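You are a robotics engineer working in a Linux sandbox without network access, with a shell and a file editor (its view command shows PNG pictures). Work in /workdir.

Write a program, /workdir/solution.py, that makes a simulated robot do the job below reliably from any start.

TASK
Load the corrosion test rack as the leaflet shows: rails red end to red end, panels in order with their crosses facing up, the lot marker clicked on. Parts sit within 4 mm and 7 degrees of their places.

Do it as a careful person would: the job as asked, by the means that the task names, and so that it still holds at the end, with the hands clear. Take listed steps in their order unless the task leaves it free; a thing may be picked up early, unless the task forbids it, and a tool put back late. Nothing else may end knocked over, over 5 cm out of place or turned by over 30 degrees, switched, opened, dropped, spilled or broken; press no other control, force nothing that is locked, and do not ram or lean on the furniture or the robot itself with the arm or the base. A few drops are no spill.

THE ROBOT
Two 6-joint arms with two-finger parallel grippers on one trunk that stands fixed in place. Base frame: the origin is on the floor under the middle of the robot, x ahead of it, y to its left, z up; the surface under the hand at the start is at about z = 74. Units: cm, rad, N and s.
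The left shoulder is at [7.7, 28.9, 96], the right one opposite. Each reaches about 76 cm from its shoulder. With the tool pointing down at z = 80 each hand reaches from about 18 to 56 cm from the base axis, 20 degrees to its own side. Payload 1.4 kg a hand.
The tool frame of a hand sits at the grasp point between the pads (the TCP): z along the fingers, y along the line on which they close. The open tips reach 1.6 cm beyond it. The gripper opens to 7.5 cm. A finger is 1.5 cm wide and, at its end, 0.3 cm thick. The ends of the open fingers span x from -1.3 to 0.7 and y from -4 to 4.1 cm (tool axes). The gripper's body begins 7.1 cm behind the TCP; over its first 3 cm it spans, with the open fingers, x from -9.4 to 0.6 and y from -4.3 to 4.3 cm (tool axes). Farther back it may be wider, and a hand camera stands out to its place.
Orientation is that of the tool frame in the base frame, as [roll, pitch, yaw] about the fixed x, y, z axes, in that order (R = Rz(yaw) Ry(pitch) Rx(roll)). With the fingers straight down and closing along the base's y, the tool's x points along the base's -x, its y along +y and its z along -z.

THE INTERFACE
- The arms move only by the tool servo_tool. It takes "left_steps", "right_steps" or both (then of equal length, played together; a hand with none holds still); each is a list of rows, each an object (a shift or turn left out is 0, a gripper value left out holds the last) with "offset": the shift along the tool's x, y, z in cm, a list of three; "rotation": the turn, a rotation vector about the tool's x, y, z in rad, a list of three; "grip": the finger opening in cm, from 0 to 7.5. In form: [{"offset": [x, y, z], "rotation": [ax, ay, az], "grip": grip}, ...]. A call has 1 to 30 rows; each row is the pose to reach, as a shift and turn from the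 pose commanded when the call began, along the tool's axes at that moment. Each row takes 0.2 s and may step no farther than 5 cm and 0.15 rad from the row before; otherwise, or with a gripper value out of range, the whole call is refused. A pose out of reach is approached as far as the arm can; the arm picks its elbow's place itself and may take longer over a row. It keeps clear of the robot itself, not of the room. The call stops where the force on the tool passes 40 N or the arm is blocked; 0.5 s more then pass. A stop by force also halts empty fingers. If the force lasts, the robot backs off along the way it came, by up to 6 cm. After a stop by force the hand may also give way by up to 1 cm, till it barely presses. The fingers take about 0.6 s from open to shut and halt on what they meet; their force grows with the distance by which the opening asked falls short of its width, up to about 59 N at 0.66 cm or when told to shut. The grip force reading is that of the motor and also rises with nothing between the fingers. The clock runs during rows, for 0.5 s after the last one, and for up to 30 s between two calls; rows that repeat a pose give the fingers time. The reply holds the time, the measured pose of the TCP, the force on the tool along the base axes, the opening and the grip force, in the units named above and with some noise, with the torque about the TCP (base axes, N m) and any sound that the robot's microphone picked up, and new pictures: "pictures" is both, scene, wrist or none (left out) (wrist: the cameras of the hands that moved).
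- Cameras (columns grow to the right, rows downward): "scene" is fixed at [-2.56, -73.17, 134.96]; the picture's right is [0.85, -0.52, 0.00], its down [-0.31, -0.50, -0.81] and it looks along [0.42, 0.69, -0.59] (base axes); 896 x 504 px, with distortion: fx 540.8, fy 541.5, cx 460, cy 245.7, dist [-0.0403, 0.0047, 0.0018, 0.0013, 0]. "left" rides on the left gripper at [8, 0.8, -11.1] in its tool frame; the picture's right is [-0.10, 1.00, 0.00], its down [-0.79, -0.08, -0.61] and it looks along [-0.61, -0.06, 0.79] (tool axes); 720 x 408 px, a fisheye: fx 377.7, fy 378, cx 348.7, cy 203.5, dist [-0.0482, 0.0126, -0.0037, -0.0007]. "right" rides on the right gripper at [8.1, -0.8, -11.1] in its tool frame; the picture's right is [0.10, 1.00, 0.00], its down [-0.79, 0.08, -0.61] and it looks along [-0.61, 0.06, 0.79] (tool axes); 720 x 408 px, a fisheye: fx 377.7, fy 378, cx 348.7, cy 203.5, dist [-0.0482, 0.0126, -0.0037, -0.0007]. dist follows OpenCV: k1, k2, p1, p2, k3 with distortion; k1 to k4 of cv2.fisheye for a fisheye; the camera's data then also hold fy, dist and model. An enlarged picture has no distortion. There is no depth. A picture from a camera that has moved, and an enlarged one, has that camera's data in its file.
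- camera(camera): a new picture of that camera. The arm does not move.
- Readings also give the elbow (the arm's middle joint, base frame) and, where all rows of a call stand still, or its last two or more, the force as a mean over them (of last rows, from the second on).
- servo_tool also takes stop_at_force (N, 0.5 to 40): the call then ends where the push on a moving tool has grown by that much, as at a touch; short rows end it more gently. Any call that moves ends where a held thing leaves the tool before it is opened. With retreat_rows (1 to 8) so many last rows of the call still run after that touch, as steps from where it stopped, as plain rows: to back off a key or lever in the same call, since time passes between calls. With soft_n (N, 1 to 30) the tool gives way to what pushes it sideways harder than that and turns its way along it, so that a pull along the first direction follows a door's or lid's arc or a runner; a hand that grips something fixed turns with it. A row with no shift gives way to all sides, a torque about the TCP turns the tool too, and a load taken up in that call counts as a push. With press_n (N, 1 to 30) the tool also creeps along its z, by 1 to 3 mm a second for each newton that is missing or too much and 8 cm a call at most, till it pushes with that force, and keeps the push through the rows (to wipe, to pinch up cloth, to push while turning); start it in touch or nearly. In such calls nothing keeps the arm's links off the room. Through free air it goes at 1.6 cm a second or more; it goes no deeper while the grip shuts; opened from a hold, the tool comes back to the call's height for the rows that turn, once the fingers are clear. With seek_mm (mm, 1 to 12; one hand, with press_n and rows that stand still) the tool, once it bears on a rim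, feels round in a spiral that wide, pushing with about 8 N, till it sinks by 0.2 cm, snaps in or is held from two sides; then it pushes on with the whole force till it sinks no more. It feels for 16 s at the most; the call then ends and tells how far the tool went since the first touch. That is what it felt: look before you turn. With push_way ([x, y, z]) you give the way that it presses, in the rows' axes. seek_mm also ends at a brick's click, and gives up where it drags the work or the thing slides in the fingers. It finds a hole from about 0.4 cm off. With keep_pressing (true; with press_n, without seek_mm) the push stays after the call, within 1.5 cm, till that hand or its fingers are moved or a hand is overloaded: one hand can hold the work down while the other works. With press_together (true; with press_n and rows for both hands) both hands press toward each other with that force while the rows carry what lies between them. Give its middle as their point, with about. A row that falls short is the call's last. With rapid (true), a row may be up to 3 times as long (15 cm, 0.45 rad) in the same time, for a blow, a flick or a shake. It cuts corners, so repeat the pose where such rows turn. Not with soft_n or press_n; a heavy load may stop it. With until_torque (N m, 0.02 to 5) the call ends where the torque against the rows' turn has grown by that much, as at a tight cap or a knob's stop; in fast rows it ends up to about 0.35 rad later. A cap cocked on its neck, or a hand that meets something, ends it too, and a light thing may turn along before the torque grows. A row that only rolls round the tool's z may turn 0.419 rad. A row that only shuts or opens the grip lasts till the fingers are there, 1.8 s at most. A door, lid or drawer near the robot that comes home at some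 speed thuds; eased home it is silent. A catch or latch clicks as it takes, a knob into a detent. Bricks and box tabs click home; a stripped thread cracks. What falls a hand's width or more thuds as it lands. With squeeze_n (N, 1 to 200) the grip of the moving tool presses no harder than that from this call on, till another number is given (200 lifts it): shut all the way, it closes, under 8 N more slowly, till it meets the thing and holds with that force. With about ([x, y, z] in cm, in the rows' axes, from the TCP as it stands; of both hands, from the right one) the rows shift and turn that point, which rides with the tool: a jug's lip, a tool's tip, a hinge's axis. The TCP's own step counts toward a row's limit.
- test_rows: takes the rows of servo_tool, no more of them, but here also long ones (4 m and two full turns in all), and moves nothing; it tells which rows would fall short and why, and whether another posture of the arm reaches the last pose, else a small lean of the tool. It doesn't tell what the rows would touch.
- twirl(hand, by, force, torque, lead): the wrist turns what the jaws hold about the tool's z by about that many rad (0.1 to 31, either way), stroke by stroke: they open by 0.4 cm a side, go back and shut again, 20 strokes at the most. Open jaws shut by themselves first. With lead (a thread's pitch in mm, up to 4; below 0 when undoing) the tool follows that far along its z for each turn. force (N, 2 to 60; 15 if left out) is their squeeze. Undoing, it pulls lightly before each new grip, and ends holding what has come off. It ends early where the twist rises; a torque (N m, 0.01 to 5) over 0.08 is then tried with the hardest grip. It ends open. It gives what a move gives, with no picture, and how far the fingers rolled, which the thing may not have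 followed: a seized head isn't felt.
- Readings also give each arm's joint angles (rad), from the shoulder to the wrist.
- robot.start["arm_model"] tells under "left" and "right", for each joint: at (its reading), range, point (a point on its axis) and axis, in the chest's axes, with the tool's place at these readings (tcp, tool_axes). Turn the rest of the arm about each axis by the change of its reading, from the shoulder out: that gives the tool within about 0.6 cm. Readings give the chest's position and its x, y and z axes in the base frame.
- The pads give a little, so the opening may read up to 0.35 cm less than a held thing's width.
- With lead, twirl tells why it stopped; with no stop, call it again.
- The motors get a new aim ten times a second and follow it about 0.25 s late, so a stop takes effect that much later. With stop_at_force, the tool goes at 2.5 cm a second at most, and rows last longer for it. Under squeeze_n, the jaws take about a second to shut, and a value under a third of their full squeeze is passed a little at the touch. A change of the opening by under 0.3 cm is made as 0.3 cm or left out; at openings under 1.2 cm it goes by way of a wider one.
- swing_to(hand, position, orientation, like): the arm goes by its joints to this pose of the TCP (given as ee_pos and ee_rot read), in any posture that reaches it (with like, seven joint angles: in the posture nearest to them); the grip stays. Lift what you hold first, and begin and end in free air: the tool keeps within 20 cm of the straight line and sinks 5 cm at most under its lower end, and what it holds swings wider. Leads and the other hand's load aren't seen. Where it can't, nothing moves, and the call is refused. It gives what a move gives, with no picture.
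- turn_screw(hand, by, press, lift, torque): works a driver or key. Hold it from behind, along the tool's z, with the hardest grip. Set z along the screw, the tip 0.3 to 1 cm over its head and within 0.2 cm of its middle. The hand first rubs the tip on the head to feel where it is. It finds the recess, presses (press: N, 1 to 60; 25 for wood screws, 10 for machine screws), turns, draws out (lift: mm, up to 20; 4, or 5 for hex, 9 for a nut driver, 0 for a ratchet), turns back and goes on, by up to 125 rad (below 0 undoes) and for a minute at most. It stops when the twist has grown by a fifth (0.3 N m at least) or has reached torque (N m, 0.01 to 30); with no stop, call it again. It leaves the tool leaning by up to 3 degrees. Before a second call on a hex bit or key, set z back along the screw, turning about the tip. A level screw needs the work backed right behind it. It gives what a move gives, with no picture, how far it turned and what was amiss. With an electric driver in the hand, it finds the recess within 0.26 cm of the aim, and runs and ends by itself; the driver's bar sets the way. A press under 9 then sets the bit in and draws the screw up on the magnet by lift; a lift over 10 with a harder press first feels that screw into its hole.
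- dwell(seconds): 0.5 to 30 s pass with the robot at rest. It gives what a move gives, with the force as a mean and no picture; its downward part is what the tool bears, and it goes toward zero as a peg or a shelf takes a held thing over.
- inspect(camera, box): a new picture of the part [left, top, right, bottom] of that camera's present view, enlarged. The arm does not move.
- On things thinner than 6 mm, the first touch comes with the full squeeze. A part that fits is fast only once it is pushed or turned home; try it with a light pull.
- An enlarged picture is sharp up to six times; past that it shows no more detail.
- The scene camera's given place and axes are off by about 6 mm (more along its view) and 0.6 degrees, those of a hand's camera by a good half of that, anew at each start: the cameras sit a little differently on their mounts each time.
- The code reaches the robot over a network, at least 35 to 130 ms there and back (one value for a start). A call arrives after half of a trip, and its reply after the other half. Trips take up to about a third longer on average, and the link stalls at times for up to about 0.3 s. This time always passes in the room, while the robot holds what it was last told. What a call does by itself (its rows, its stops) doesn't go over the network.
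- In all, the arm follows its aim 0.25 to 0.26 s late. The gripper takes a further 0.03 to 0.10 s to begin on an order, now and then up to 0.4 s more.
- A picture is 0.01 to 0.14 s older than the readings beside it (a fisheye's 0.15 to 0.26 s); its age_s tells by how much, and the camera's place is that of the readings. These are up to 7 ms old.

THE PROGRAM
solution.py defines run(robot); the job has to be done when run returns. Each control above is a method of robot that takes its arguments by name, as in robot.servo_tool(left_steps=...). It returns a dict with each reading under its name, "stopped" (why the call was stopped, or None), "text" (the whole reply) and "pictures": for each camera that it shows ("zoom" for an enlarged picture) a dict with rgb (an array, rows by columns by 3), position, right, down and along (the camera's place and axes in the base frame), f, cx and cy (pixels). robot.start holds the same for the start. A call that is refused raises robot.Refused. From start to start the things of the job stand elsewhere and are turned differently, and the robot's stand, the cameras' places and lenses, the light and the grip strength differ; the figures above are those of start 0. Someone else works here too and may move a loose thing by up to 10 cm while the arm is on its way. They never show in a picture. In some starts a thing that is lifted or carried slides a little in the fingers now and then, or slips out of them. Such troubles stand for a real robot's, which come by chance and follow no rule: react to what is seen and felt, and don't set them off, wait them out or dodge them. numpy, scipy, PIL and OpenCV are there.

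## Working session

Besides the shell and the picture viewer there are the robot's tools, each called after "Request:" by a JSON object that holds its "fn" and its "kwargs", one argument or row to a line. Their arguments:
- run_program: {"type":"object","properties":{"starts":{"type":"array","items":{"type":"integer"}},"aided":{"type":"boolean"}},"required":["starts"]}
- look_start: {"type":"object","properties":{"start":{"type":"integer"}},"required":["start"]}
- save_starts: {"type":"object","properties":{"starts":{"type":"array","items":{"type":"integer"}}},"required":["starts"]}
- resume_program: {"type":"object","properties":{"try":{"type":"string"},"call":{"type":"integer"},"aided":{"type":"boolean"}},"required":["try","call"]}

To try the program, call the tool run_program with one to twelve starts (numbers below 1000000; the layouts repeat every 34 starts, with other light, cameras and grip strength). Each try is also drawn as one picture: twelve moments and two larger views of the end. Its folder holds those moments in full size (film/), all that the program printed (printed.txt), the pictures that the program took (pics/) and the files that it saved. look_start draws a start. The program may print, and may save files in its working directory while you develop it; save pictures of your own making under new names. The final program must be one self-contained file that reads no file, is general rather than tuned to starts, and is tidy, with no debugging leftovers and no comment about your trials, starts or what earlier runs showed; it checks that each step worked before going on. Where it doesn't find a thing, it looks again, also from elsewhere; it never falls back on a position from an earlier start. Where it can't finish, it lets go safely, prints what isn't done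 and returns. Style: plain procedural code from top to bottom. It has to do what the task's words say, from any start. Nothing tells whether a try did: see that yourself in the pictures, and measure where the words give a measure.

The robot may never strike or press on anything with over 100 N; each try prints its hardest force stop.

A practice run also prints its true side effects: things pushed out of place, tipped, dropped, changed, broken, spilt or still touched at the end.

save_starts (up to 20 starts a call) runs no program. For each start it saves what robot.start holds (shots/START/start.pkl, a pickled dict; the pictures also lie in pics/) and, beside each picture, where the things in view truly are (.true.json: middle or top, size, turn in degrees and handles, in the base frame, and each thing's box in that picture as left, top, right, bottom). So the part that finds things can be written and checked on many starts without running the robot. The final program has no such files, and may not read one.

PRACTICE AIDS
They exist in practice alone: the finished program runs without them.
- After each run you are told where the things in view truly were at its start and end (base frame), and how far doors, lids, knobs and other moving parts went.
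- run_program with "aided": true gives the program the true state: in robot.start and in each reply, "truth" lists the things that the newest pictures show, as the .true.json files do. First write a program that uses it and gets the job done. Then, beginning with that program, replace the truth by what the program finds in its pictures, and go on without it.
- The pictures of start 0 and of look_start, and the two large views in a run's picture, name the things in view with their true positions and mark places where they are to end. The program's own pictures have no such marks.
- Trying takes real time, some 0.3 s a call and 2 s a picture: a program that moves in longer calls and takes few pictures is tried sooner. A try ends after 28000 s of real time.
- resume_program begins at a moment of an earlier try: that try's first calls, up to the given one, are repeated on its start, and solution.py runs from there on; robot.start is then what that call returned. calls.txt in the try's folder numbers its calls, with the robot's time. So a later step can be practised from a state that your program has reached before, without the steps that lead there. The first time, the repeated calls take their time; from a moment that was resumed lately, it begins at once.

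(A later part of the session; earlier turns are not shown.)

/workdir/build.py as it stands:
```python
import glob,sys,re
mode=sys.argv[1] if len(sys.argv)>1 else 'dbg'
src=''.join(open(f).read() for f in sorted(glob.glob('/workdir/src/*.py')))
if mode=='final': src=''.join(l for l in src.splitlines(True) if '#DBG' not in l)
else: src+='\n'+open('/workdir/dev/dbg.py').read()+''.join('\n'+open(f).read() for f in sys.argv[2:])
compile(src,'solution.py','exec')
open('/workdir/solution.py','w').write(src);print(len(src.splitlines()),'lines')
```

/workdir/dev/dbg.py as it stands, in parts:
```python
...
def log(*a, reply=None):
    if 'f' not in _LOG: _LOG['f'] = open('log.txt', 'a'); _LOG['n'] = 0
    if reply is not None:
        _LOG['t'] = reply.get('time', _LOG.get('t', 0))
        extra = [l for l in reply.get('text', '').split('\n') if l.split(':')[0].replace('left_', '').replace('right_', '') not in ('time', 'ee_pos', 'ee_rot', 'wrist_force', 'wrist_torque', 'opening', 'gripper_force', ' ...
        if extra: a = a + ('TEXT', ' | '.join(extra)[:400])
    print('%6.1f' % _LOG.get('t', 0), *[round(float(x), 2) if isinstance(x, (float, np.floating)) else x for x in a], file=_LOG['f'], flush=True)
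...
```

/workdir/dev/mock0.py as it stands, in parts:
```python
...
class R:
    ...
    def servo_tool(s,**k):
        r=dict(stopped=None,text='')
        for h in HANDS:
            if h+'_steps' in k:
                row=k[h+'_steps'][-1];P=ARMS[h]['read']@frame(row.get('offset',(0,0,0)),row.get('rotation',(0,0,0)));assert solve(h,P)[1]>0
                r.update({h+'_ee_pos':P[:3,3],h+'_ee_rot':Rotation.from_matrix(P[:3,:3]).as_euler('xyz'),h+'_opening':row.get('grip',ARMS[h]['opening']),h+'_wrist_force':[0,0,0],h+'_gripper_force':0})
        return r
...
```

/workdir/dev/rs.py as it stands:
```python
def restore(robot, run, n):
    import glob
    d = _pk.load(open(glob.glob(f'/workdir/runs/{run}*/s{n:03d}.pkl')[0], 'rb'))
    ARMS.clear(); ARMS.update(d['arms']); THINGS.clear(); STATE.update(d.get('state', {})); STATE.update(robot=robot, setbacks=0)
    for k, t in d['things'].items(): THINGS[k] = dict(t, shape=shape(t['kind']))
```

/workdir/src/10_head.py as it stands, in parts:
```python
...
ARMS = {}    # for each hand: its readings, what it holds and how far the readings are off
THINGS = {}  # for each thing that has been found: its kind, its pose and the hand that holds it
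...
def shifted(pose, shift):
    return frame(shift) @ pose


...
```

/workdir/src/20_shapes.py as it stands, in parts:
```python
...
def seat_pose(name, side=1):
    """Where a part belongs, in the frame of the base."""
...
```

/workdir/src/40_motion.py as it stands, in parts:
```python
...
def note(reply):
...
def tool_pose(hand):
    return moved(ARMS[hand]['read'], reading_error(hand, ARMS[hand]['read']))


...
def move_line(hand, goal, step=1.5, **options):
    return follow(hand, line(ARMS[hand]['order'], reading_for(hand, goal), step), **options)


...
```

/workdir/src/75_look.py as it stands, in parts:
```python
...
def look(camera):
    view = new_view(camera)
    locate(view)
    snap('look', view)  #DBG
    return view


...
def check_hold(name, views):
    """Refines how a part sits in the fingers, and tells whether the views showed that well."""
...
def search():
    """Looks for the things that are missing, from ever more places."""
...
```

Request:
{"fn": "run_program", "kwargs": {
  "starts": [1,3,7,11,14,15,26,4],
  "aided": true
}}

```text
start 1: the program ran to its end; ended at 844 s after 544 calls; force stops 0; side effects: none; picture: runs/018_start1/film.png
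truly, at the start (base frame, cm): panel rack base middle [47.4, -9.0, 77.4], turned -91.0 degrees; slotted rail middle [37.9, -8.9, 76.7], turned -91.0 degrees; slotted rail middle [56.9, -9.1, 76.7], turned 89.0 degrees; zinc plated test panel middle [48.1, -36.0, 78.9], turned 179.0 degrees; copper plated test panel middle [55.6, 9.9, 78.9], turned -1.0 degrees; black oxide test panel middle [55.2, -28.1, 78.9], turned 179.0 degrees; blue painted test panel middle [48.7, 18.0, 78.9], turned 179.0 degrees; yellow painted test panel middle [41.2, -27.9, 78.9], turned -1.0 degrees; green painted test panel middle [41.6, 10.1, 78.9], turned 179.0 degrees; lot marker middle [43.9, -34.7, 76.1], turned 103.0 degrees; yellow banana plug middle [55.2, 42.0, 74.6], turned -90.0 degrees; yellow banana plug middle [55.2, 38.0, 74.6], turned -90.0 degrees; red banana plug middle [55.2, 33.5, 74.6], turned -90.0 degrees; black banana plug middle [55.2, -47.5, 74.6], turned -90.0 degrees; black banana plug middle [55.2, -51.5, 74.6], turned -90.0 degrees; red banana plug middle [55.2, 29.5, 74.6], turned -90.0 degrees
truly, at the end (base frame, cm): panel rack base middle [47.6, -9.3, 77.4], turned -90.0 degrees; slotted rail middle [49.1, -9.4, 78.2], turned -90.0 degrees; slotted rail middle [46.1, -9.4, 78.2], turned -90.0 degrees; zinc plated test panel middle [47.7, -1.1, 81.5], turned -90.0 degrees; copper plated test panel middle [47.7, -4.0, 81.5], turned -90.0 degrees; black oxide test panel middle [47.5, -6.9, 81.5], turned -90.0 degrees; blue painted test panel middle [47.7, -9.8, 81.5], turned -90.0 degrees; yellow painted test panel middle [47.7, -12.7, 81.5], turned -90.0 degrees; green painted test panel middle [47.6, -15.6, 81.5], turned -90.0 degrees; lot marker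 middle [47.6, -20.7, 79.9], turned -89.0 degrees; green banana plug middle [55.2, -56.0, 74.6], turned -90.0 degrees; black banana plug middle [55.2, -51.5, 74.6], turned -90.0 degrees; green banana plug middle [55.2, -60.0, 74.6], turned -90.0 degrees; black banana plug middle [55.2, -47.5, 74.6], turned -90.0 degrees
setback first rail the first rail did not go in
setback copper the copper or the base has shifted
setback copper no clear way for the right hand
setback copper the copper or the base has shifted
setback copper the copper or the base has shifted
setback copper the copper or the base has shifted
setback blue the blue did not go in

start 3: the program ran to its end; ended at 146 s after 60 calls; force stops 0; side effects: none; picture: runs/018_start3/film.png
truly, at the start (base frame, cm): panel rack base middle [36.5, -7.1, 77.4], turned 89.0 degrees; slotted rail middle [41.9, -15.0, 76.7], turned -89.0 degrees; slotted rail middle [60.9, -14.7, 76.7], turned 91.0 degrees; zinc plated test panel middle [52.8, -41.8, 78.9], turned -179.0 degrees; copper plated test panel middle [59.2, 4.3, 78.9], turned 1.0 degrees; black oxide test panel middle [59.7, -33.7, 78.9], turned -179.0 degrees; blue painted test panel middle [52.1, 12.2, 78.9], turned -179.0 degrees; yellow painted test panel middle [45.7, -33.9, 78.9], turned 1.0 degrees; green painted test panel middle [45.2, 4.1, 78.9], turned -179.0 degrees; lot marker middle [44.0, -39.5, 76.1], turned -134.0 degrees; black banana plug middle [60.2, -52.5, 74.6], turned -90.0 degrees; black banana plug middle [60.2, -56.5, 74.6], turned -90.0 degrees; corrosion test kit board middle [49.4, -14.9, 75.3], turned -89.0 degrees; green banana plug middle [60.2, -61.0, 74.6], turned -90.0 degrees
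truly, at the end (base frame, cm): panel rack base middle [36.5, -7.1, 77.4], turned 89.0 degrees; slotted rail middle [41.9, -15.0, 76.7], turned -89.0 degrees; slotted rail middle [58.9, -15.1, 76.0], turned 91.0 degrees; zinc plated test panel middle [52.8, -41.8, 78.9], turned -179.0 degrees; copper plated test panel middle [59.2, 4.3, 78.9], turned 1.0 degrees; black oxide test panel middle [59.7, -33.7, 78.9], turned -179.0 degrees; blue painted test panel middle [52.1, 12.2, 78.9], turned -179.0 degrees; yellow painted test panel middle [45.7, -33.9, 78.9], turned 1.0 degrees; green painted test panel middle [45.2, 4.1, 78.9], turned -179.0 degrees; lot marker middle [44.0, -39.5, 76.1], turned 123.0 degrees
setback first rail the first rail is not where it was
setback first rail no clear way for the right hand
setback first rail there is no way to bring the first rail to its place
setback first rail there is no way to bring the first rail to its place
setback first rail there is no way to bring the first rail to its place
setback first rail there is no way to bring the first rail to its place
setback first rail no clear way for the right hand
setback first rail there is no way to bring the first rail to its place
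Stopped: there is no way to bring the first rail to its place. Not done: first rail, second rail, zinc, copper, black, blue, yellow, green, marker.

start 7: the program ran to its end; ended at 831 s after 520 calls; force stops 0; side effects: none; picture: runs/018_start7/film.png
truly, at the start (base frame, cm): panel rack base middle [39.8, -24.0, 77.4], turned -92.0 degrees; slotted rail middle [27.9, -18.7, 76.7], turned -91.0 degrees; slotted rail middle [49.8, -18.9, 76.7], turned 91.0 degrees; zinc plated test panel middle [37.9, -45.9, 78.9], turned 179.0 degrees; copper plated test panel middle [45.8, -0.1, 78.9], turned -1.0 degrees; black oxide test panel middle [45.1, -38.1, 78.9], turned 179.0 degrees; blue painted test panel middle [39.0, 8.1, 78.9], turned 179.0 degrees; yellow painted test panel middle [31.1, -37.8, 78.9], turned -1.0 degrees; green painted test panel middle [31.8, 0.2, 78.9], turned 179.0 degrees; lot marker middle [24.4, -45.7, 76.1], turned -124.0 degrees; corrosion test kit board middle [35.4, -18.9, 75.3], turned -91.0 degrees; red banana plug middle [45.2, 19.5, 74.6], turned -90.0 degrees; red banana plug middle [45.2, 23.5, 74.6], turned -90.0 degrees; leaflet middle [65.4, -9.8, 87.3], turned -94.0 degrees; yellow banana plug middle [45.2, 28.0, 74.6], turned -90.0 degrees; black banana plug middle [45.2, -57.5, 74.6], turned -90.0 degrees
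truly, at the end (base frame, cm): panel rack base middle [39.9, -24.3, 77.4], turned -91.0 degrees; slotted rail middle [41.4, -24.4, 78.2], turned -91.0 degrees; slotted rail middle [38.3, -24.3, 78.2], turned -91.0 degrees; zinc plated test panel middle [40.2, -16.1, 81.5], turned -91.0 degrees; copper plated test panel middle [40.0, -19.0, 81.5], turned -91.0 degrees; black oxide test panel middle [40.0, -21.9, 81.5], turned -91.0 degrees; blue painted test panel middle [39.9, -24.8, 81.5], turned -91.0 degrees; yellow painted test panel middle [39.7, -27.7, 81.5], turned -91.0 degrees; green painted test panel middle [39.8, -30.6, 81.5], turned -91.0 degrees; lot marker middle [39.6, -35.7, 79.9], turned -148.0 degrees; black banana plug middle [45.2, -57.5, 74.6], turned -90.0 degrees; black banana plug middle [45.2, -61.5, 74.6], turned -90.0 degrees; green banana plug middle [45.2, -66.0, 74.6], turned -90.0 degrees; green banana plug middle [45.2, -70.0, 74.6], turned -90.0 degrees
setback blue the blue does not sit right
setback marker the marker did not go in
setback marker the marker did not go in
setback marker the marker did not go in
setback marker the marker did not go in

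start 11: the program ran to its end; ended at 722 s after 454 calls; force stops 0; side effects: none; picture: runs/018_start11/film.png
truly, at the start (base frame, cm): panel rack base middle [28.5, -12.3, 77.4], turned -100.0 degrees; slotted rail middle [35.7, -19.3, 76.7], turned -91.0 degrees; slotted rail middle [54.7, -19.5, 76.7], turned 89.0 degrees; zinc plated test panel middle [45.9, -46.4, 78.9], turned 179.0 degrees; copper plated test panel middle [53.4, -0.5, 78.9], turned -1.0 degrees; black oxide test panel middle [52.9, -38.5, 78.9], turned 179.0 degrees; blue painted test panel middle [46.5, 7.6, 78.9], turned 179.0 degrees; yellow painted test panel middle [38.9, -38.3, 78.9], turned -1.0 degrees; green painted test panel middle [39.4, -0.4, 78.9], turned 179.0 degrees; lot marker middle [32.7, -48.7, 76.1], turned -155.0 degrees; corrosion test kit board middle [43.2, -19.4, 75.3], turned -91.0 degrees; red banana plug middle [55.2, 19.5, 74.6], turned -90.0 degrees; red banana plug middle [55.2, 23.5, 74.6], turned -90.0 degrees; yellow banana plug middle [55.2, 28.0, 74.6], turned -90.0 degrees; yellow banana plug middle [55.2, 32.0, 74.6], turned -90.0 degrees; leaflet middle [74.0, -27.2, 87.3], turned -82.0 degrees
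truly, at the end (base frame, cm): panel rack base middle [30.2, -13.4, 77.4], turned -90.0 degrees; slotted rail middle [28.7, -13.4, 78.2], turned -90.0 degrees; slotted rail middle [31.7, -13.4, 78.2], turned -90.0 degrees; zinc plated test panel middle [30.2, -5.2, 81.5], turned -90.0 degrees; copper plated test panel middle [30.2, -8.1, 81.5], turned -90.0 degrees; black oxide test panel middle [30.3, -11.0, 81.5], turned -90.0 degrees; blue painted test panel middle [30.3, -13.9, 81.5], turned -90.0 degrees; yellow painted test panel middle [30.2, -16.8, 81.5], turned -90.0 degrees; green painted test panel middle [30.3, -19.7, 81.5], turned -90.0 degrees; lot marker middle [30.1, -24.8, 79.9], turned -103.0 degrees; black banana plug middle [55.2, -57.5, 74.6], turned -90.0 degrees; black banana plug middle [55.2, -61.5, 74.6], turned -90.0 degrees
setback green the green or the base has shifted

start 14: the program ran to its end; ended at 817 s after 547 calls; force stops 0; side effects: none; picture: runs/018_start14/film.png
truly, at the start (base frame, cm): panel rack base middle [46.5, -14.0, 77.4], turned -90.0 degrees; slotted rail middle [37.0, -14.0, 76.7], turned -90.0 degrees; slotted rail middle [56.0, -14.0, 76.7], turned 90.0 degrees; zinc plated test panel middle [47.5, -41.0, 78.9], turned 180.0 degrees; copper plated test panel middle [54.5, 5.0, 78.9], turned 0.0 degrees; black oxide test panel middle [54.5, -33.0, 78.9], turned 180.0 degrees; blue painted test panel middle [47.5, 13.0, 78.9], turned 180.0 degrees; yellow painted test panel middle [40.5, -33.0, 78.9], turned 0.0 degrees; green painted test panel middle [40.5, 5.0, 78.9], turned 180.0 degrees; lot marker middle [37.8, -44.7, 76.1], turned -10.0 degrees; corrosion test kit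 board middle [44.5, -14.0, 75.3], turned -90.0 degrees; red banana plug middle [55.2, 24.5, 74.6], turned -90.0 degrees; red banana plug middle [55.2, 28.5, 74.6], turned -90.0 degrees
truly, at the end (base frame, cm): panel rack base middle [46.7, -13.9, 77.4], turned -89.0 degrees; slotted rail middle [48.2, -13.9, 78.2], turned -89.0 degrees; slotted rail middle [45.2, -13.9, 78.2], turned -89.0 degrees; zinc plated test panel middle [46.5, -5.7, 81.5], turned -89.0 degrees; copper plated test panel middle [46.7, -8.6, 81.5], turned -89.0 degrees; black oxide test panel middle [46.8, -11.5, 81.5], turned -89.0 degrees; blue painted test panel middle [46.7, -14.4, 81.5], turned -89.0 degrees; yellow painted test panel middle [46.9, -17.3, 81.5], turned -89.0 degrees; green painted test panel middle [46.9, -20.2, 81.5], turned -89.0 degrees; lot marker middle [46.9, -25.3, 79.9], turned -132.0 degrees
setback green the green did not go in
setback green the green does not sit right
setback marker the marker did not go in
setback marker the marker did not go in

start 15: the program ran to its end; ended at 640 s after 428 calls; force stops 0; side effects: none; picture: runs/018_start15/film.png
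truly, at the start (base frame, cm): panel rack base middle [47.1, -22.8, 77.4], turned -90.0 degrees; slotted rail middle [35.0, -19.8, 76.7], turned 96.0 degrees; slotted rail middle [61.0, -23.2, 76.7], turned 87.0 degrees; zinc plated test panel middle [48.0, -49.8, 78.9], turned 180.0 degrees; copper plated test panel middle [55.1, -3.8, 78.9], turned 0.0 degrees; black oxide test panel middle [55.0, -41.8, 78.9], turned 180.0 degrees; blue painted test panel middle [48.2, 4.2, 78.9], turned 180.0 degrees; yellow painted test panel middle [41.0, -41.8, 78.9], turned 0.0 degrees; green painted test panel middle [41.1, -3.8, 78.9], turned 180.0 degrees; lot marker middle [39.0, -55.0, 76.1], turned 59.0 degrees; corrosion test kit board middle [45.1, -22.8, 75.3], turned -90.0 degrees; yellow banana plug middle [55.2, 27.0, 74.6], turned -90.0 degrees; yellow banana plug middle [55.2, 23.0, 74.6], turned -90.0 degrees; red banana plug middle [55.2, 18.5, 74.6], turned -90.0 degrees; red banana plug middle [55.2, 14.5, 74.6], turned -90.0 degrees
truly, at the end (base frame, cm): panel rack base middle [47.0, -22.9, 77.4], turned -91.0 degrees; slotted rail middle [48.5, -22.9, 78.2], turned -91.0 degrees; slotted rail middle [45.5, -22.9, 78.2], turned -91.0 degrees; zinc plated test panel middle [47.0, -14.7, 81.5], turned -91.0 degrees; copper plated test panel middle [47.0, -17.6, 81.5], turned -91.0 degrees; black oxide test panel middle [47.0, -20.5, 81.5], turned -91.0 degrees; blue painted test panel middle [47.0, -23.4, 81.5], turned -91.0 degrees; yellow painted test panel middle [47.1, -26.3, 81.5], turned -91.0 degrees; green painted test panel middle [46.9, -29.2, 81.5], turned -91.0 degrees; lot marker middle [46.9, -34.3, 79.9], turned -94.0 degrees;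 black banana plug middle [55.2, -62.5, 74.6], turned -90.0 degrees; black banana plug middle [55.2, -66.5, 74.6], turned -90.0 degrees

start 26: the program ran to its end; ended at 657 s after 435 calls; force stops 0; side effects: none; picture: runs/018_start26/film.png
truly, at the start (base frame, cm): panel rack base middle [36.5, -9.0, 77.4], turned -90.0 degrees; slotted rail middle [27.0, -9.0, 76.7], turned -90.0 degrees; slotted rail middle [46.0, -9.0, 76.7], turned 90.0 degrees; zinc plated test panel middle [37.5, -36.0, 78.9], turned 180.0 degrees; copper plated test panel middle [44.5, 10.0, 78.9], turned 0.0 degrees; black oxide test panel middle [44.5, -28.0, 78.9], turned 180.0 degrees; blue painted test panel middle [37.5, 18.0, 78.9], turned 180.0 degrees; yellow painted test panel middle [30.5, -28.0, 78.9], turned 0.0 degrees; green painted test panel middle [30.5, 10.0, 78.9], turned 180.0 degrees; lot marker middle [20.4, -10.7, 76.1], turned 76.0 degrees; corrosion test kit board middle [34.5, -9.0, 75.3], turned -90.0 degrees; red banana plug middle [45.2, 29.5, 74.6], turned -90.0 degrees; red banana plug middle [45.2, 33.5, 74.6], turned -90.0 degrees; yellow banana plug middle [45.2, 38.0, 74.6], turned -90.0 degrees; yellow banana plug middle [45.2, 42.0, 74.6], turned -90.0 degrees; red test lead middle [60.6, 31.5, 74.3]
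truly, at the end (base frame, cm): panel rack base middle [36.5, -9.0, 77.4], turned -90.0 degrees; slotted rail middle [35.0, -9.1, 78.2], turned -90.0 degrees; slotted rail middle [38.1, -9.1, 78.2], turned -90.0 degrees; zinc plated test panel middle [36.5, -0.8, 81.5], turned -90.0 degrees; copper plated test panel middle [36.5, -3.7, 81.5], turned -90.0 degrees; black oxide test panel middle [36.5, -6.6, 81.5], turned -90.0 degrees; blue painted test panel middle [36.5, -9.5, 81.5], turned -90.0 degrees; yellow painted test panel middle [36.7, -12.4, 81.5], turned -90.0 degrees; green painted test panel middle [36.5, -15.3, 81.5], turned -90.0 degrees; lot marker middle [36.5, -20.4, 79.9], turned -80.0 degrees; yellow banana plug middle [45.2, 42.0, 74.6], turned -90.0 degrees; yellow banana plug middle [45.2, 38.0, 74.6], turned -90.0 degrees; red banana plug middle [45.2, 33.5, 74.6], turned -90.0 degrees; red banana plug middle [45.2, 29.5, 74.6], turned -90.0 degrees
setback yellow the yellow is not where it was

start 4: the program ran to its end; ended at 714 s after 458 calls; force stops 0; side effects: none; picture: runs/018_start4/film.png
truly, at the start (base frame, cm): panel rack base middle [36.7, -19.0, 77.4], turned -90.0 degrees; slotted rail middle [27.2, -19.0, 76.7], turned -90.0 degrees; slotted rail middle [46.2, -19.0, 76.7], turned 90.0 degrees; zinc plated test panel middle [37.8, -46.0, 78.9], turned -180.0 degrees; copper plated test panel middle [44.6, 0.0, 78.9], turned 0.0 degrees; black oxide test panel middle [44.8, -38.0, 78.9], turned -180.0 degrees; blue painted test panel middle [37.6, 8.0, 78.9], turned -180.0 degrees; yellow painted test panel middle [30.8, -38.0, 78.9], turned 0.0 degrees; green painted test panel middle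 [30.6, 0.0, 78.9], turned -180.0 degrees; lot marker middle [25.0, -45.2, 76.1], turned 155.0 degrees; corrosion test kit board middle [34.7, -19.0, 75.3], turned -90.0 degrees; red banana plug middle [45.2, 19.5, 74.6], turned -90.0 degrees; red banana plug middle [45.2, 23.5, 74.6], turned -90.0 degrees; leaflet middle [65.3, -17.3, 87.3], turned -82.0 degrees; yellow banana plug middle [45.2, 28.0, 74.6], turned -90.0 degrees; yellow banana plug middle [45.2, 32.0, 74.6], turned -90.0 degrees
truly, at the end (base frame, cm): panel rack base middle [36.9, -18.7, 77.4], turned -89.0 degrees; slotted rail middle [38.4, -18.7, 78.2], turned -89.0 degrees; slotted rail middle [35.4, -18.7, 78.2], turned -89.0 degrees; zinc plated test panel middle [36.6, -10.5, 81.5], turned -89.0 degrees; copper plated test panel middle [36.8, -13.4, 81.5], turned -89.0 degrees; black oxide test panel middle [36.9, -16.3, 81.5], turned -89.0 degrees; blue painted test panel middle [37.0, -19.1, 81.5], turned -89.0 degrees; yellow painted test panel middle [36.9, -22.1, 81.5], turned -89.0 degrees; green painted test panel middle [37.2, -24.9, 81.5], turned -89.0 degrees; lot marker middle [37.1, -30.1, 79.9], turned 95.0 degrees; black banana plug middle [45.2, -57.5, 74.6], turned -90.0 degrees; black banana plug middle [45.2, -61.5, 74.6], turned -90.0 degrees; green banana plug middle [45.2, -66.0, 74.6], turned -90.0 degrees; green banana plug middle [45.2, -70.0, 74.6], turned -90.0 degrees; yellow banana plug middle [45.2, 32.0, 74.6], turned -90.0 degrees; yellow banana plug middle [45.2, 28.0, 74.6], turned -90.0 degrees
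setback marker the marker is not where it was
setback marker the marker did not go in
setback marker the marker did not go in
```

```bash
cd /workdir; grep -h RSS runs/018*/log.txt | tr '\n' ';'; cat > dev/acc.py <<'EOF'
import glob,re,sys,numpy as np
np.set_printoptions(precision=2,suppress=True,linewidth=200)
rows=[]
for f in sorted(glob.glob('/workdir/runs/%s_*/log.txt'%sys.argv[1])):
    L=open(f).read().split('\n')
    for i,l in enumerate(L):
        m=re.match(r'\s*([\d.]+)\s+ACC (\D+) \[(.*)\] tool \[(.*)\] baseerr',l)
        if m:
            h=L[i-1].split();nxt=next((x for x in L[i+1:i+6] if 'stage' in x or 'inserted' in x or 'STEP' in x or 'SETB' in x or 'snap' in x),'').split()
            tag=(nxt[1]+(nxt[2] if nxt[1]=='stage' else '')) if nxt else ''
            rows.append((f.split('start')[1].split('/')[0],float(m[1]),m[2],np.array(m[3].split(),float),np.array(m[4].split(),float),float(h[-2]),int(h[-1]),tag))
kind=lambda n:'rail' if 'rail' in n else n if n=='marker' else 'panel'
for k in('rail','panel','marker'):
    for tag,nv in(('stage0',1),('stage1',2),('stage1',3),('stage2',1),('inserted',1)):
        r=[x for x in rows if kind(x[2])==k and x[7]==tag and x[6]==nv]
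        if r:
            t=np.array([x[4] for x in r]);b=np.array([x[3] for x in r])
            print(k,tag,nv,len(r),'tool med',np.median(t,0),'sd',t.std(0),'base med',np.median(b,0),'sd',b.std(0),'spread',np.percentile([x[5] for x in r],[10,50,90]))
if len(sys.argv)>2:
    for x in rows:
        if re.search(sys.argv[2],x[0]+' '+x[2]):print(*x)
EOF
python3 dev/acc.py 018 '^(7|14|4) marker'
```

```text
 843.9 RSS 291 cpu 92.81; 721.5 RSS 298 cpu 87.96; 817.0 RSS 264 cpu 92.5; 639.7 RSS 272 cpu 74.75; 656.8 RSS 246 cpu 76.3; 145.7 RSS 238 cpu 41.8; 713.8 RSS 268 cpu 86.04; 830.7 RSS 254 cpu 88.11;rail stage0 1 15 tool med [-0.02  0.    0.02] sd [0.05 0.04 0.08] base med [ 0.    0.02 -0.02] sd [0.04 0.05 0.09] spread [0.17 0.2  0.32]
rail stage1 2 12 tool med [-0.03  0.    0.03] sd [0.04 0.04 0.04] base med [-0.    0.03 -0.04] sd [0.04 0.05 0.04] spread [0.05 0.07 0.08]
rail stage1 3 3 tool med [-0.03 -0.01  0.04] sd [0.   0.01 0.03] base med [ 0.01  0.03 -0.04] sd [0.01 0.01 0.03] spread [0.04 0.04 0.04]
rail stage2 1 15 tool med [-0.01  0.01  0.02] sd [0.05 0.03 0.04] base med [-0.01  0.01 -0.03] sd [0.03 0.05 0.05] spread [0.17 0.2  0.3 ]
rail inserted 1 15 tool med [0.   0.01 0.02] sd [0.06 0.74 0.04] base med [ 0.   -0.02 -0.02] sd [0.74 0.06 0.04] spread [0.23 0.27 0.3 ]
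panel stage0 1 52 tool med [-0.04  0.    0.05] sd [0.15 0.04 0.15] base med [ 0.02 -0.01 -0.04] sd [0.16 0.08 0.12] spread [0.31 0.41 0.56]
panel stage1 2 20 tool med [0.   0.02 0.01] sd [0.08 0.04 0.05] base med [-0.01  0.01 -0.03] sd [0.07 0.04 0.06] spread [0.06 0.09 0.11]
panel stage1 3 29 tool med [ 0.01  0.01 -0.01] sd [0.11 0.05 0.18] base med [-0.02  0.    0.  ] sd [0.16 0.08 0.12] spread [0.05 0.07 0.08]
panel stage2 1 47 tool med [ 0.02 -0.01  0.  ] sd [0.09 0.05 0.12] base med [-0.02  0.    0.  ] sd [0.13 0.06 0.07] spread [0.32 0.4  0.6 ]
panel inserted 1 46 tool med [0.01 0.   0.02] sd [0.11 0.05 0.12] base med [ 0.    0.   -0.02] sd [0.14 0.07 0.08] spread [0.31 0.46 0.64]
marker stage0 1 15 tool med [0.02 0.02 0.01] sd [0.06 0.08 0.1 ] base med [0.01 0.03 0.01] sd [0.09 0.05 0.09] spread [0.19 0.24 0.27]
marker stage1 2 4 tool med [ 0.03 -0.01  0.  ] sd [0.04 0.11 0.04] base med [-0.02  0.03  0.01] sd [0.12 0.02 0.03] spread [0.05 0.06 0.06]
marker stage1 3 11 tool med [ 0.02 -0.03  0.  ] sd [0.03 0.05 0.05] base med [-0.01 -0.03  0.01] sd [0.06 0.05 0.03] spread [0.03 0.04 0.06]
marker stage2 1 15 tool med [ 0.02  0.01 -0.01] sd [0.05 0.08 0.05] base med [-0.04  0.   -0.02] sd [0.08 0.04 0.05] spread [0.19 0.24 0.27]
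marker inserted 1 15 tool med [ 0.04 -0.01  0.02] sd [0.04 0.08 0.08] base med [0.   0.04 0.  ] sd [0.09 0.07 0.05] spread [0.19 0.24 0.27]
14 644.6 marker [-0.08 -0.07 -0.04] [ 0.01 -0.1   0.04] 0.21 1 STEP
14 647.9 marker [ 0.01 -0.01 -0.01] [-0.01  0.    0.01] 0.21 1 snap
14 651.4 marker [-0.05 -0.02 -0.04] [-0.   -0.05  0.04] 0.21 1 
14 676.0 marker [-0.06  0.03 -0.06] [ 0.02 -0.05  0.08] 0.21 1 STEP
14 683.9 marker [ 0.    0.09 -0.07] [0.03 0.04 0.1 ] 0.21 1 stage0
14 686.2 marker [-0.04  0.08 -0.06] [0.03 0.08 0.07] 0.21 2 snap
14 697.0 marker [ 0.   -0.06  0.04] [-0.01 -0.03 -0.06] 0.05 3 stage1
14 711.0 marker [-0.09  0.03 -0.02] [ 0.02  0.1  -0.01] 0.21 1 stage2
14 713.8 marker [-0.04  0.14 -0.01] [-0.04  0.11  0.1 ] 0.21 1 inserted
14 717.7 marker [-0.1   0.03  0.01] [ 0.    0.1  -0.03] 0.21 1 stage0
14 720.0 marker [-0.05 -0.04 -0.04] [ 0.07  0.03 -0.04] 0.21 2 snap
14 729.8 marker [-0.05 -0.07 -0.03] [ 0.07  0.01 -0.07] 0.06 3 stage1
14 742.6 marker [-0.06 -0.08 -0.06] [ 0.1   0.01 -0.06] 0.21 1 stage2
14 745.4 marker [-0.03  0.15 -0.1 ] [0.03 0.1  0.15] 0.21 1 inserted
14 749.4 marker [-0.1  -0.01  0.01] [ 0.02  0.08 -0.06] 0.21 1 stage0
14 751.6 marker [-0.09  0.04 -0.05] [0.05 0.1  0.01] 0.21 2 snap
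14 762.5 marker [-0.01  0.08 -0.07] [0.03 0.04 0.09] 0.06 3 stage1
14 775.6 marker [-0.04  0.   -0.08] [0.08 0.03 0.02] 0.21 1 stage2
14 779.3 marker [-0.09 -0.06 -0.06] [ 0.1   0.05 -0.05] 0.21 1 stage3
14 783.3 marker [-0.12 -0.03 -0.  ] [ 0.04  0.08 -0.07] 0.22 1 inserted
4 567.5 marker [ 0.13 -0.04 -0.02] [-0.07  0.12 -0.02] 0.19 1 STEP
4 576.1 marker [ 0.14  0.17 -0.08] [-0.04 -0.04  0.23] 0.19 1 stage0
4 578.4 marker [ 0.09 -0.03 -0.04] [ 0.03 -0.09  0.03] 0.04 2 snap
4 589.7 marker [ 0.09 -0.05 -0.03] [ 0.02 -0.1   0.02] 0.04 3 stage1
4 604.1 marker [ 0.08  0.04 -0.  ] [-0.03 -0.05  0.07] 0.19 1 stage2
4 608.0 marker [ 0.08  0.   -0.07] [ 0.04 -0.07  0.07] 0.19 1 stage3
4 611.2 marker [ 0.07  0.07 -0.09] [ 0.04 -0.03  0.12] 0.19 1 inserted
4 615.5 marker [ 0.05  0.04 -0.1 ] [ 0.06 -0.03  0.1 ] 0.19 1 stage0
4 617.9 marker [ 0.02 -0.06 -0.02] [ 0.04 -0.04 -0.02] 0.04 2 snap
4 628.7 marker [ 0.03 -0.03 -0.02] [ 0.02 -0.04 -0.  ] 0.03 3 stage1
4 642.6 marker [-0.01 -0.02 -0.08] [ 0.08 -0.    0.01] 0.19 1 stage2
4 645.8 marker [ 0.09  0.09 -0.05] [-0.01 -0.04  0.13] 0.19 1 inserted
4 650.0 marker [ 0.03  0.1  -0.08] [0.02 0.02 0.13] 0.19 1 stage0
4 652.4 marker [ 0.06 -0.02 -0.02] [ 0.01 -0.06  0.02] 0.04 2 snap
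4 662.7 marker [ 0.04 -0.01 -0.01] [ 0.01 -0.04  0.01] 0.04 3 stage1
4 676.4 marker [-0.    0.04 -0.04] [0.02 0.02 0.04] 0.19 1 stage2
4 680.2 marker [ 0.08 -0.02 -0.02] [ 0.01 -0.08  0.02] 0.19 1 stage3
4 684.5 marker [ 0.1  -0.04 -0.  ] [-0.   -0.11  0.02] 0.2 1 inserted
7 582.7 marker [-0.14  0.17 -0.  ] [ 0.1   0.18 -0.07] 0.27 1 STEP
7 591.4 marker [ 0.01  0.09 -0.17] [-0.1  -0.06  0.16] 0.27 1 stage0
7 593.7 marker [-0.09 -0.   -0.  ] [-0.04 -0.06 -0.06] 0.05 2 stage1
7 598.0 marker [-0.1  -0.02 -0.  ] [-0.05 -0.06 -0.07] 0.27 1 stage2
7 601.8 marker [-0.11 -0.05  0.05] [-0.03 -0.04 -0.12] 0.26 1 stage3
7 606.0 marker [-0.12 -0.09 -0.  ] [-0.09 -0.02 -0.12] 0.27 1 inserted
7 610.3 marker [-0.04  0.02  0.06] [ 0.04 -0.04 -0.05] 0.27 1 stage0
7 612.7 marker [-0.1   0.02  0.05] [ 0.   -0.08 -0.08] 0.06 2 snap
7 628.5 marker [-0.1   0.03  0.01] [-0.02 -0.09 -0.04] 0.04 3 stage1
7 648.0 marker [-0.09  0.01 -0.04] [-0.06 -0.07 -0.02] 0.27 1 stage2
7 652.2 marker [ 0.   -0.08  0.04] [ 0.    0.06 -0.06] 0.27 1 inserted
7 656.6 marker [ 0.01 -0.04  0.03] [ 0.01  0.04 -0.04] 0.27 1 stage0
7 659.0 marker [-0.05  0.02  0.03] [ 0.01 -0.05 -0.04] 0.06 2 snap
7 675.5 marker [-0.04 -0.07  0.01] [-0.04  0.02 -0.07] 0.04 3 stage1
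7 694.5 marker [-0.01 -0.07  0.05] [ 0.01  0.04 -0.07] 0.26 1 stage2
7 699.2 marker [0.02 0.04 0.06] [ 0.07 -0.01 -0.  ] 0.27 1 inserted
7 703.3 marker [ 0.03 -0.03  0.07] [ 0.06  0.04 -0.04] 0.27 1 stage0
7 705.7 marker [-0.03  0.02  0.07] [ 0.06 -0.04 -0.05] 0.06 2 snap
7 723.0 marker [0.01 0.03 0.04] [ 0.04 -0.01 -0.  ] 0.04 3 stage1
7 742.3 marker [ 0.04 -0.03  0.02] [ 0.02  0.05 -0.01] 0.27 1 stage2
7 746.6 marker [0.03 0.04 0.01] [ 0.04 -0.01  0.03] 0.27 1 inserted
7 750.8 marker [-0.02  0.04  0.04] [ 0.04 -0.04 -0.02] 0.27 1 stage0
7 753.2 marker [-0.03  0.03 -0.01] [-0.01 -0.04  0.01] 0.06 2 snap
7 769.9 marker [-0.04 -0.04  0.04] [-0.   -0.   -0.07] 0.03 3 stage1
7 789.1 marker [-0.04  0.    0.02] [-0.   -0.03 -0.04] 0.26 1 stage2
7 793.0 marker [0.04 0.06 0.04] [ 0.07 -0.02  0.03] 0.27 1 stage3
7 797.6 marker [0.   0.06 0.04] [ 0.05 -0.04  0.01] 0.27 1 inserted
```

```bash
cd /workdir && awk '$2>600 && $2<608' runs/018_start7/calls.txt; awk '$1>601 && $1<607' runs/018_start7/log.txt | grep "snap\|servo\|stage\|inserted" | cut -c1-120; awk '$2>709 && $2<715' runs/018_start14/calls.txt; awk '$1>710 && $1<715' runs/018_start14/log.txt | grep "snap\|servo\|stage\|inserted" | cut -c1-120;  awk '$2>606 && $2<612' runs/018_start4/calls.txt; awk '$1>607 && $1<612' runs/018_start4/log.txt | grep "snap\|servo\|stage\|inserted" | cut -c1-120
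```

```text
400 600.8 s servo_tool
401 601.8 s servo_tool
402 601.9 s camera
403 603.5 s servo_tool
404 604.8 s servo_tool
405 606.0 s servo_tool
406 606.1 s camera
 601.8   servo right 1 F [-0.3  2.3  1.1] op 1.66 lag [-0.01 -0.   -0.01  0.11  0.13 -0.02]
 601.8  snap 127 look right cpu 69.39 wall 1079.45
 601.8 stage 3 [ 0.03  0.04 -0.  ] [0.23 0.01 0.08] error 0.06
 603.5   servo right 2 F [0.5 1.8 1.4] op 1.66 lag [ 0.01 -0.06  0.03  0.06  0.06  0.03]
 604.8   servo right 2 F [-0.6  2.4  1.9] op 1.66 lag [-0.   -0.05  0.03  0.23  0.05  0.14]
 606.0   servo right 2 F [-5.4  0.2 14. ] op 1.66 lag [ 0.02  0.01  0.55  1.34 -0.24  0.17]
 606.0  snap 128 look right cpu 69.78 wall 1090.77
 606.0 inserted [-0.05 -0.03  0.65] [ 0.6  -1.17 -0.12]
478 710.0 s servo_tool
479 711.0 s servo_tool
480 711.0 s camera
481 712.6 s servo_tool
482 713.8 s servo_tool
483 713.9 s camera
 711.0   servo right 1 F [-2.9  0.9  1.3] op 1.68 lag [ 0.07 -0.03 -0.03 -0.15 -0.12  0.26]
 711.0  snap 149 look right cpu 80.9 wall 1240.15
 711.0 stage 2 [ 0.01 -0.01 -0.07] [-0.22  0.01  0.47] error 0.02
 712.6   servo right 2 F [-3.3  0.7  4.2] op 1.68 lag [0.   0.04 0.04 0.19 0.12 0.21]
 713.8   servo right 2 F [-2.2 -4.1  6.3] op 1.68 lag [ 0.12  0.17  0.43  0.84 -0.68  0.4 ]
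 713.8  snap 150 look right cpu 81.33 wall 1248.09
 713.8 inserted [ 0.07 -0.07  0.94] [-0.36 -1.1   0.11]
391 607.0 s servo_tool
392 608.0 s servo_tool
393 608.1 s camera
394 609.8 s servo_tool
395 611.2 s servo_tool
396 611.3 s camera
 608.0   servo right 1 F [-0.4 -0.6  0.6] op 1.66 lag [ 0.02  0.02  0.05 -0.07 -0.36 -0.09]
 608.0  snap 131 look right cpu 74.68 wall 1071.11
 608.0 stage 3 [-0.01 -0.04  0.08] [-0.38 -0.17 -0.28] error 0.05
 609.8   servo right 2 F [-1.4 -0.7  3. ] op 1.66 lag [-0.01  0.02  0.05  0.01 -0.09 -0.16]
 611.2   servo right 3 F [-3.3 -0.6  7.7] op 1.66 lag [ 0.1   0.04  0.48  0.95 -0.54  0.09]
 611.2  snap 132 look right cpu 75.1 wall 1078.85
 611.2 inserted [ 0.01 -0.04  0.96] [-0.19 -1.18 -0.25]
```

```bash
cd /workdir && grep "STEP\|SETB\|hold\|ACC\|inserted\|closing\|match base" runs/018_start1/log.txt | awk '$1<100 || ($1>235 && $1<360)' | grep -v "match base edges 0.[67].*\[ *-\?0.0\?.\? *-\?0.0\?.\? " | cut -c1-125 | sed 's/  */ /g' | head -70
```

```text
 15.2 holder zinc 0.94 True
 15.2 holder copper 0.86 True
 15.2 holder black 0.87 True
 15.2 holder blue 0.88 True
 15.2 holder yellow 0.96 True
 15.2 holder green 0.96 True
 15.2 STEP first rail pick right 2.44 0.8 [ 0.26 0. -0.97 5.83 0. 2.64]
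 53.7 closing first rail [-0.06 0.3 -0.09 5.2 0.32 1.82]
 58.5 hold first rail [-0.03 -0.02 -0.07 -0.03 0.27 -0. ] spread 0.3 1
 58.5 ACC first rail [-0.03 -0.13 0.05] tool [-0.12 -0.03 -0.08] baseerr [-0.28 -0.48 0.02]
 58.5 STEP first rail place right 0.8 None 
 67.7 hold first rail [-0.02 -0.02 -0.07 -0.02 0.25 -0.05] spread 0.32 1
 67.7 ACC first rail [-0.01 0.03 0.05] tool [-0.01 0. -0.06] baseerr [-0.28 -0.48 0.02]
 69.6 hold first rail [-0.02 -0.02 -0.06 -0.05 0.32 -0.05] spread 0.16 2
 69.6 ACC first rail [0. 0.02 0.03] tool [-0.01 -0. -0.04] baseerr [-0.28 -0.49 0. ]
 78.9 hold first rail [-0.04 0. -0.02 -0.04 0.27 -0.02] spread 0.04 3
 78.9 ACC first rail [0.01 0.02 0.01] tool [-0.02 -0.01 -0.02] baseerr [-0.28 -0.49 0. ]
 91.4 hold first rail [-0.04 -0.01 -0.02 -0.01 0.25 -0.05] spread 0.3 1
 91.4 ACC first rail [-0.04 0.03 -0.04] tool [-0.04 0.04 0.03] baseerr [-0.28 -0.49 0. ]
 235.2 hold second rail [-0.05 -0.01 -0.02 0.02 -0.02 -0.03] spread 0.2 1
 235.2 ACC second rail [-0.06 0.06 -0.03] tool [-0.04 0.06 0.05] baseerr [-0.25 -0.53 0. ]
 245.9 hold second rail [-0.05 -0. -0.03 -0.01 -0. -0. ] spread 0.3 1
 245.9 ACC second rail [-0.11 0.02 0.03] tool [-0.02 0.11 -0.02] baseerr [-0.24 -0.53 0. ]
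 245.9 inserted [-0.05 -0.02 0.13] [-0.26 0.21 0.24]
 251.4 STEP zinc pick right 1.0 0.3 [ 0. 0.71 -0.71 0. -1.8 6.9 ]
 271.8 closing zinc [ 0.02 -0.03 0.07 -0.05 -0.22 0.06]
 277.0 hold zinc [ 0.01 -0.01 0.07 0.03 -0.24 -0.06] spread 0.49 1
 277.0 ACC zinc [-0.24 0. -0.05] tool [ 0.03 -0.24 0.03] baseerr [-0.23 -0.53 0. ]
 277.0 STEP zinc place right 0.16 None 
 282.5 hold zinc [ 0.01 0. 0.07 0.02 -0.24 -0.01] spread 0.49 1
 282.5 ACC zinc [0.01 0.07 0.02] tool [-0.04 0.05 -0.02] baseerr [-0.23 -0.53 0. ]
 282.5 match base edges 0.82 0.82 84 colours 1.0 3 [-0. 0. 0. 0. 0. 0.03]
 284.5 hold zinc [ 0. -0. 0.07 0.02 -0.25 -0.03] spread 0.49 2
 284.5 ACC zinc [ 0.06 -0.02 -0.01] tool [-0.03 -0.01 0.05] baseerr [-0.23 -0.53 0. ]
 289.3 hold zinc [ 0.02 0. 0.07 0.12 -0.23 -0.01] spread 0.08 3
 289.3 ACC zinc [ 0.05 0.07 -0.02] tool [-0.03 0.07 0.03] baseerr [-0.23 -0.53 0. ]
 297.7 hold zinc [ 0.01 -0. 0.07 0.01 -0.23 -0.02] spread 0.49 1
 297.7 ACC zinc [-0.03 0.05 -0.06] tool [0.05 0.07 0.01] baseerr [-0.22 -0.54 0. ]
 303.8 hold zinc [ 0.01 -0. 0.07 0.01 -0.23 -0.02] spread 0.63 1
 303.8 ACC zinc [ 0.04 0.05 -0.07] tool [0.01 0.07 0.07] baseerr [-0.18 -0.54 0. ]
 303.8 match base edges 0.81 0.81 615 colours 1.0 14 [-0.01 -0.01 0. 0. 0. -0.07]
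 303.8 inserted [0.01 0.07 0.01] [ 0.06 0.2 -0.14]
 309.0 match base edges 0.82 0.82 309 colours 0.97 30 [-0.02 -0. 0. 0. 0. -0.04]
 314.9 STEP copper pick left 1.89 5.0 [ 0.5 0. -0.87 -0.35 0. 7.01]
 337.1 closing copper [-0.02 -0.06 -0.05 0.1 -0.14 0.07]
 342.2 hold copper [ 0.02 -0.01 -0.04 0.01 0.12 0.01] spread 0.2 1
 342.2 ACC copper [0.17 0.01 0.06] tool [-0.18 0.01 0.03] baseerr [-0.21 -0.55 0. ]
 342.2 STEP copper place left 0.88 None 
 348.5 hold copper [ 0.02 -0.01 -0.05 0.02 0.18 0. ] spread 0.33 1
 348.5 ACC copper [-0.01 -0.14 0.02] tool [-0.11 -0.01 0.1 ] baseerr [-0.21 -0.55 0. ]
 348.5 match base edges 0.81 0.83 77 colours 0.0 0 [ 0.02 -0.03 0. 0. 0. -0.06]
 350.3 hold copper [ 0.02 -0.01 -0.05 0. 0.22 0.01] spread 0.42 2
 350.3 ACC copper [-0.08 -0.14 0.02] tool [-0.11 -0.08 0.1 ] baseerr [-0.19 -0.58 0. ]
 357.4 hold copper [-0.01 0. -0.11 -0.1 0.48 0.04] spread 0.08 3
 357.4 ACC copper [-0.09 -0.09 0.08] tool [-0.12 -0.09 0.01] baseerr [-0.19 -0.58 0. ]
```

```bash
cd /workdir && cat > dev/x21.py <<'EOF'
def run(robot):
    run_, n = {601: ('018_start7', 127), 711: ('018_start14', 149), 608: ('018_start4', 131)}[int(robot.start['time'])]
    restore(robot, run_, n); note(robot.start)
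    hand, name = 'right', 'marker'; thing = THINGS[name]
    target = THINGS['base']['pose'] @ seat_pose(name)
    def say(tag, r):
        print(tag, round(r['time'], 1), (thing['pose'] - target)[:3, 3], thing['pose'][:3, 2], 'F', ARMS[hand]['force'], [l for l in r['text'].split('\n') if l.split(':')[0].replace('left_', '').replace('right_', '') not in ('time', 'ee_pos', 'ee_rot', 'wrist_force', 'wrist_torque', 'opening', 'gripper_force', 'joint angles', 'elbow', 'chest position', 'chest axes', 'mean force', '')])
    r = move_line(hand, shifted(tool_pose(hand), -0.4 * Z), 0.2, share=0); say('down', r)
    way = (-Z @ tool_pose(hand)[:3, :3]).tolist()
    r = note(robot.servo_tool(right_steps=[{}] * 5, press_n=12, seek_mm=3, push_way=way)); say('seek', r)
    r = note(robot.servo_tool(right_steps=[{}] * 3)); say('still', r)
    v = look(hand); check_hold(name, [v]); print('seen', (thing['pose'] - target)[:3, 3], thing['pose'][:3, 2])
EOF
python3 build.py dbg dev/rs.py dev/x21.py; grep -h "STEP\|SETB\|hold \|ACC\|inserted\|stage\|match base\|match copper" runs/018_start1/log.txt | awk '($1>357 && $1<375)' | cut -c1-125 | sed 's/  */ /g' | head -30;  awk '($1>88 && $1<112)' runs/018_start1/log.txt | grep "servo\|stage\|inserted\|ACC" | cut -c1-125 | sed 's/  */ /g'
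```

```text
2049 lines
 357.4 match copper edges 0.7 0.69 191 colours 0.94 210 [ 0.02 0.06 0.05 0.25 -0.1 0.06]
 357.4 hold copper [-0.01 0. -0.11 -0.1 0.48 0.04] spread 0.08 3
 357.4 ACC copper [-0.09 -0.09 0.08] tool [-0.12 -0.09 0.01] baseerr [-0.19 -0.58 0. ]
 364.3 match base edges 0.71 0.71 1353 colours 0.97 64 [-0.01 0. 0. 0. 0. -0.02]
 364.3 stage 1 [-0.25 0.11 1.2 ] [0.16 0.72 0.01] error 0.27
 367.5 match copper edges 0.57 0.65 54 colours 0.71 68 [-0.01 0.27 -0.16 2.45 0.04 -0.05]
 367.5 hold copper [ 0.02 -0.01 -0.07 -0.01 2.93 0.01] spread 0.47 1
 367.5 ACC copper [-0.05 0.03 -0.02] tool [ 0.04 -0.05 -0. ] baseerr [-0.2 -0.58 0. ]
 367.5 match base edges 0.64 0.65 159 colours 0.0 0 [-0.01 -0.03 0. 0. 0. 0.01]
 367.5 stage 2 [-0.33 -0.04 0.03] [-0.01 2.64 -0.1 ] error 0.34
 371.0 match copper edges 0.51 0.7 54 colours 1.0 35 [ 0.01 0.67 -0.23 6.8 -0.08 0.01]
 371.0 hold copper [-0.09 -0.01 -0.01 -0. 9.73 0. ] spread 0.49 1
 371.0 ACC copper [-0. 0.33 -0.11] tool [ 0.28 -0.01 -0.19] baseerr [-0.21 -0.61 0. ]
 371.0 match base edges 0.64 0.64 153 colours 0.0 0 [-0. -0.02 0. 0. 0. 0.02]
 371.0 SETBACK the copper or the base has shifted
 373.8 STEP copper place left 0.94 None 
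 88.2 servo left 5 F [-1.1 -1.1 0.3] op 7.5 lag [-0.16 0.13 -0.02 0.32 0.06 -0.02]
 88.2 stage 1 [-0.13 -0.08 1.16] [ 0.07 -0.18 0.05] error 0.15
 89.4 servo right 1 F [-0.1 0.3 0.3] op 0.72 lag [-0.02 0. 0.07 -0.19 -0.07 0.17]
 90.4 servo right 1 F [-1.5 0.2 0.5] op 0.72 lag [ 0.05 -0.02 -0.02 -0.19 0.05 0.03]
 91.4 servo right 1 F [-0.2 0.9 0.4] op 0.72 lag [ 0.05 -0.02 0.07 0.15 0.16 -0.05]
 91.4 ACC first rail [-0.04 0.03 -0.04] tool [-0.04 0.04 0.03] baseerr [-0.28 -0.49 0. ]
 91.4 stage 2 [0. 0.06 0.11] [-0.11 0.1 -0.01] error 0.06
 93.2 servo right 3 F [-3.2 -1.6 -0.3] op 0.72 lag [ 0.03 -0.01 -0.06 -0.12 0.16 0.03]
 94.7 servo right 3 F [-0.9 -0.3 -0.3] op 0.72 lag [ 0.07 0.03 0.11 -0.07 0.22 0.02]
 96.0 servo right 3 F [ 5.6 4.3 -1.5] op 0.72 lag [ 0.1 0.05 -0.16 0.25 -0.11 0.03]
 97.4 servo right 3 F [-4.3 -3.1 4.3] op 0.72 lag [0.05 0.21 0.14 1.32 0.13 0.07]
 98.6 servo right 2 F [-3.5 -4.2 4.6] op 0.72 lag [ 0.02 0.19 0.21 1.21 0.24 -0.07]
 99.9 servo right 2 F [-4. -3.7 4.8] op 0.72 lag [ 0.02 0.07 0.21 0.93 0.24 -0.07]
 101.1 servo right 2 F [-2.3 -2.4 5.6] op 0.72 lag [0.03 0.1 0.29 0.82 0.24 0.04]
 102.3 servo right 2 F [-0.3 -1.5 6.8] op 0.72 lag [0.04 0.07 0.39 0.71 0.24 0.04]
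 102.3 ACC first rail [-0.04 -0.02 -0.1 ] tool [-0. 0.04 0.1 ] baseerr [-0.29 -0.39 0. ]
 102.3 inserted [-0.03 0.09 0.9 ] [ 0.15 4.32 -0.54]
 105.0 servo right 7 F [ 1.4 0.5 -2.2] op 0.72 lag [ 0.04 0.11 -0.18 -0.06 0.13 -0.13]
 107.3 servo right 6 F [ 0.2 0.5 -1. ] op 0.72 lag [ 0.03 -0.09 -0.21 0.05 0.1 0.03]
```

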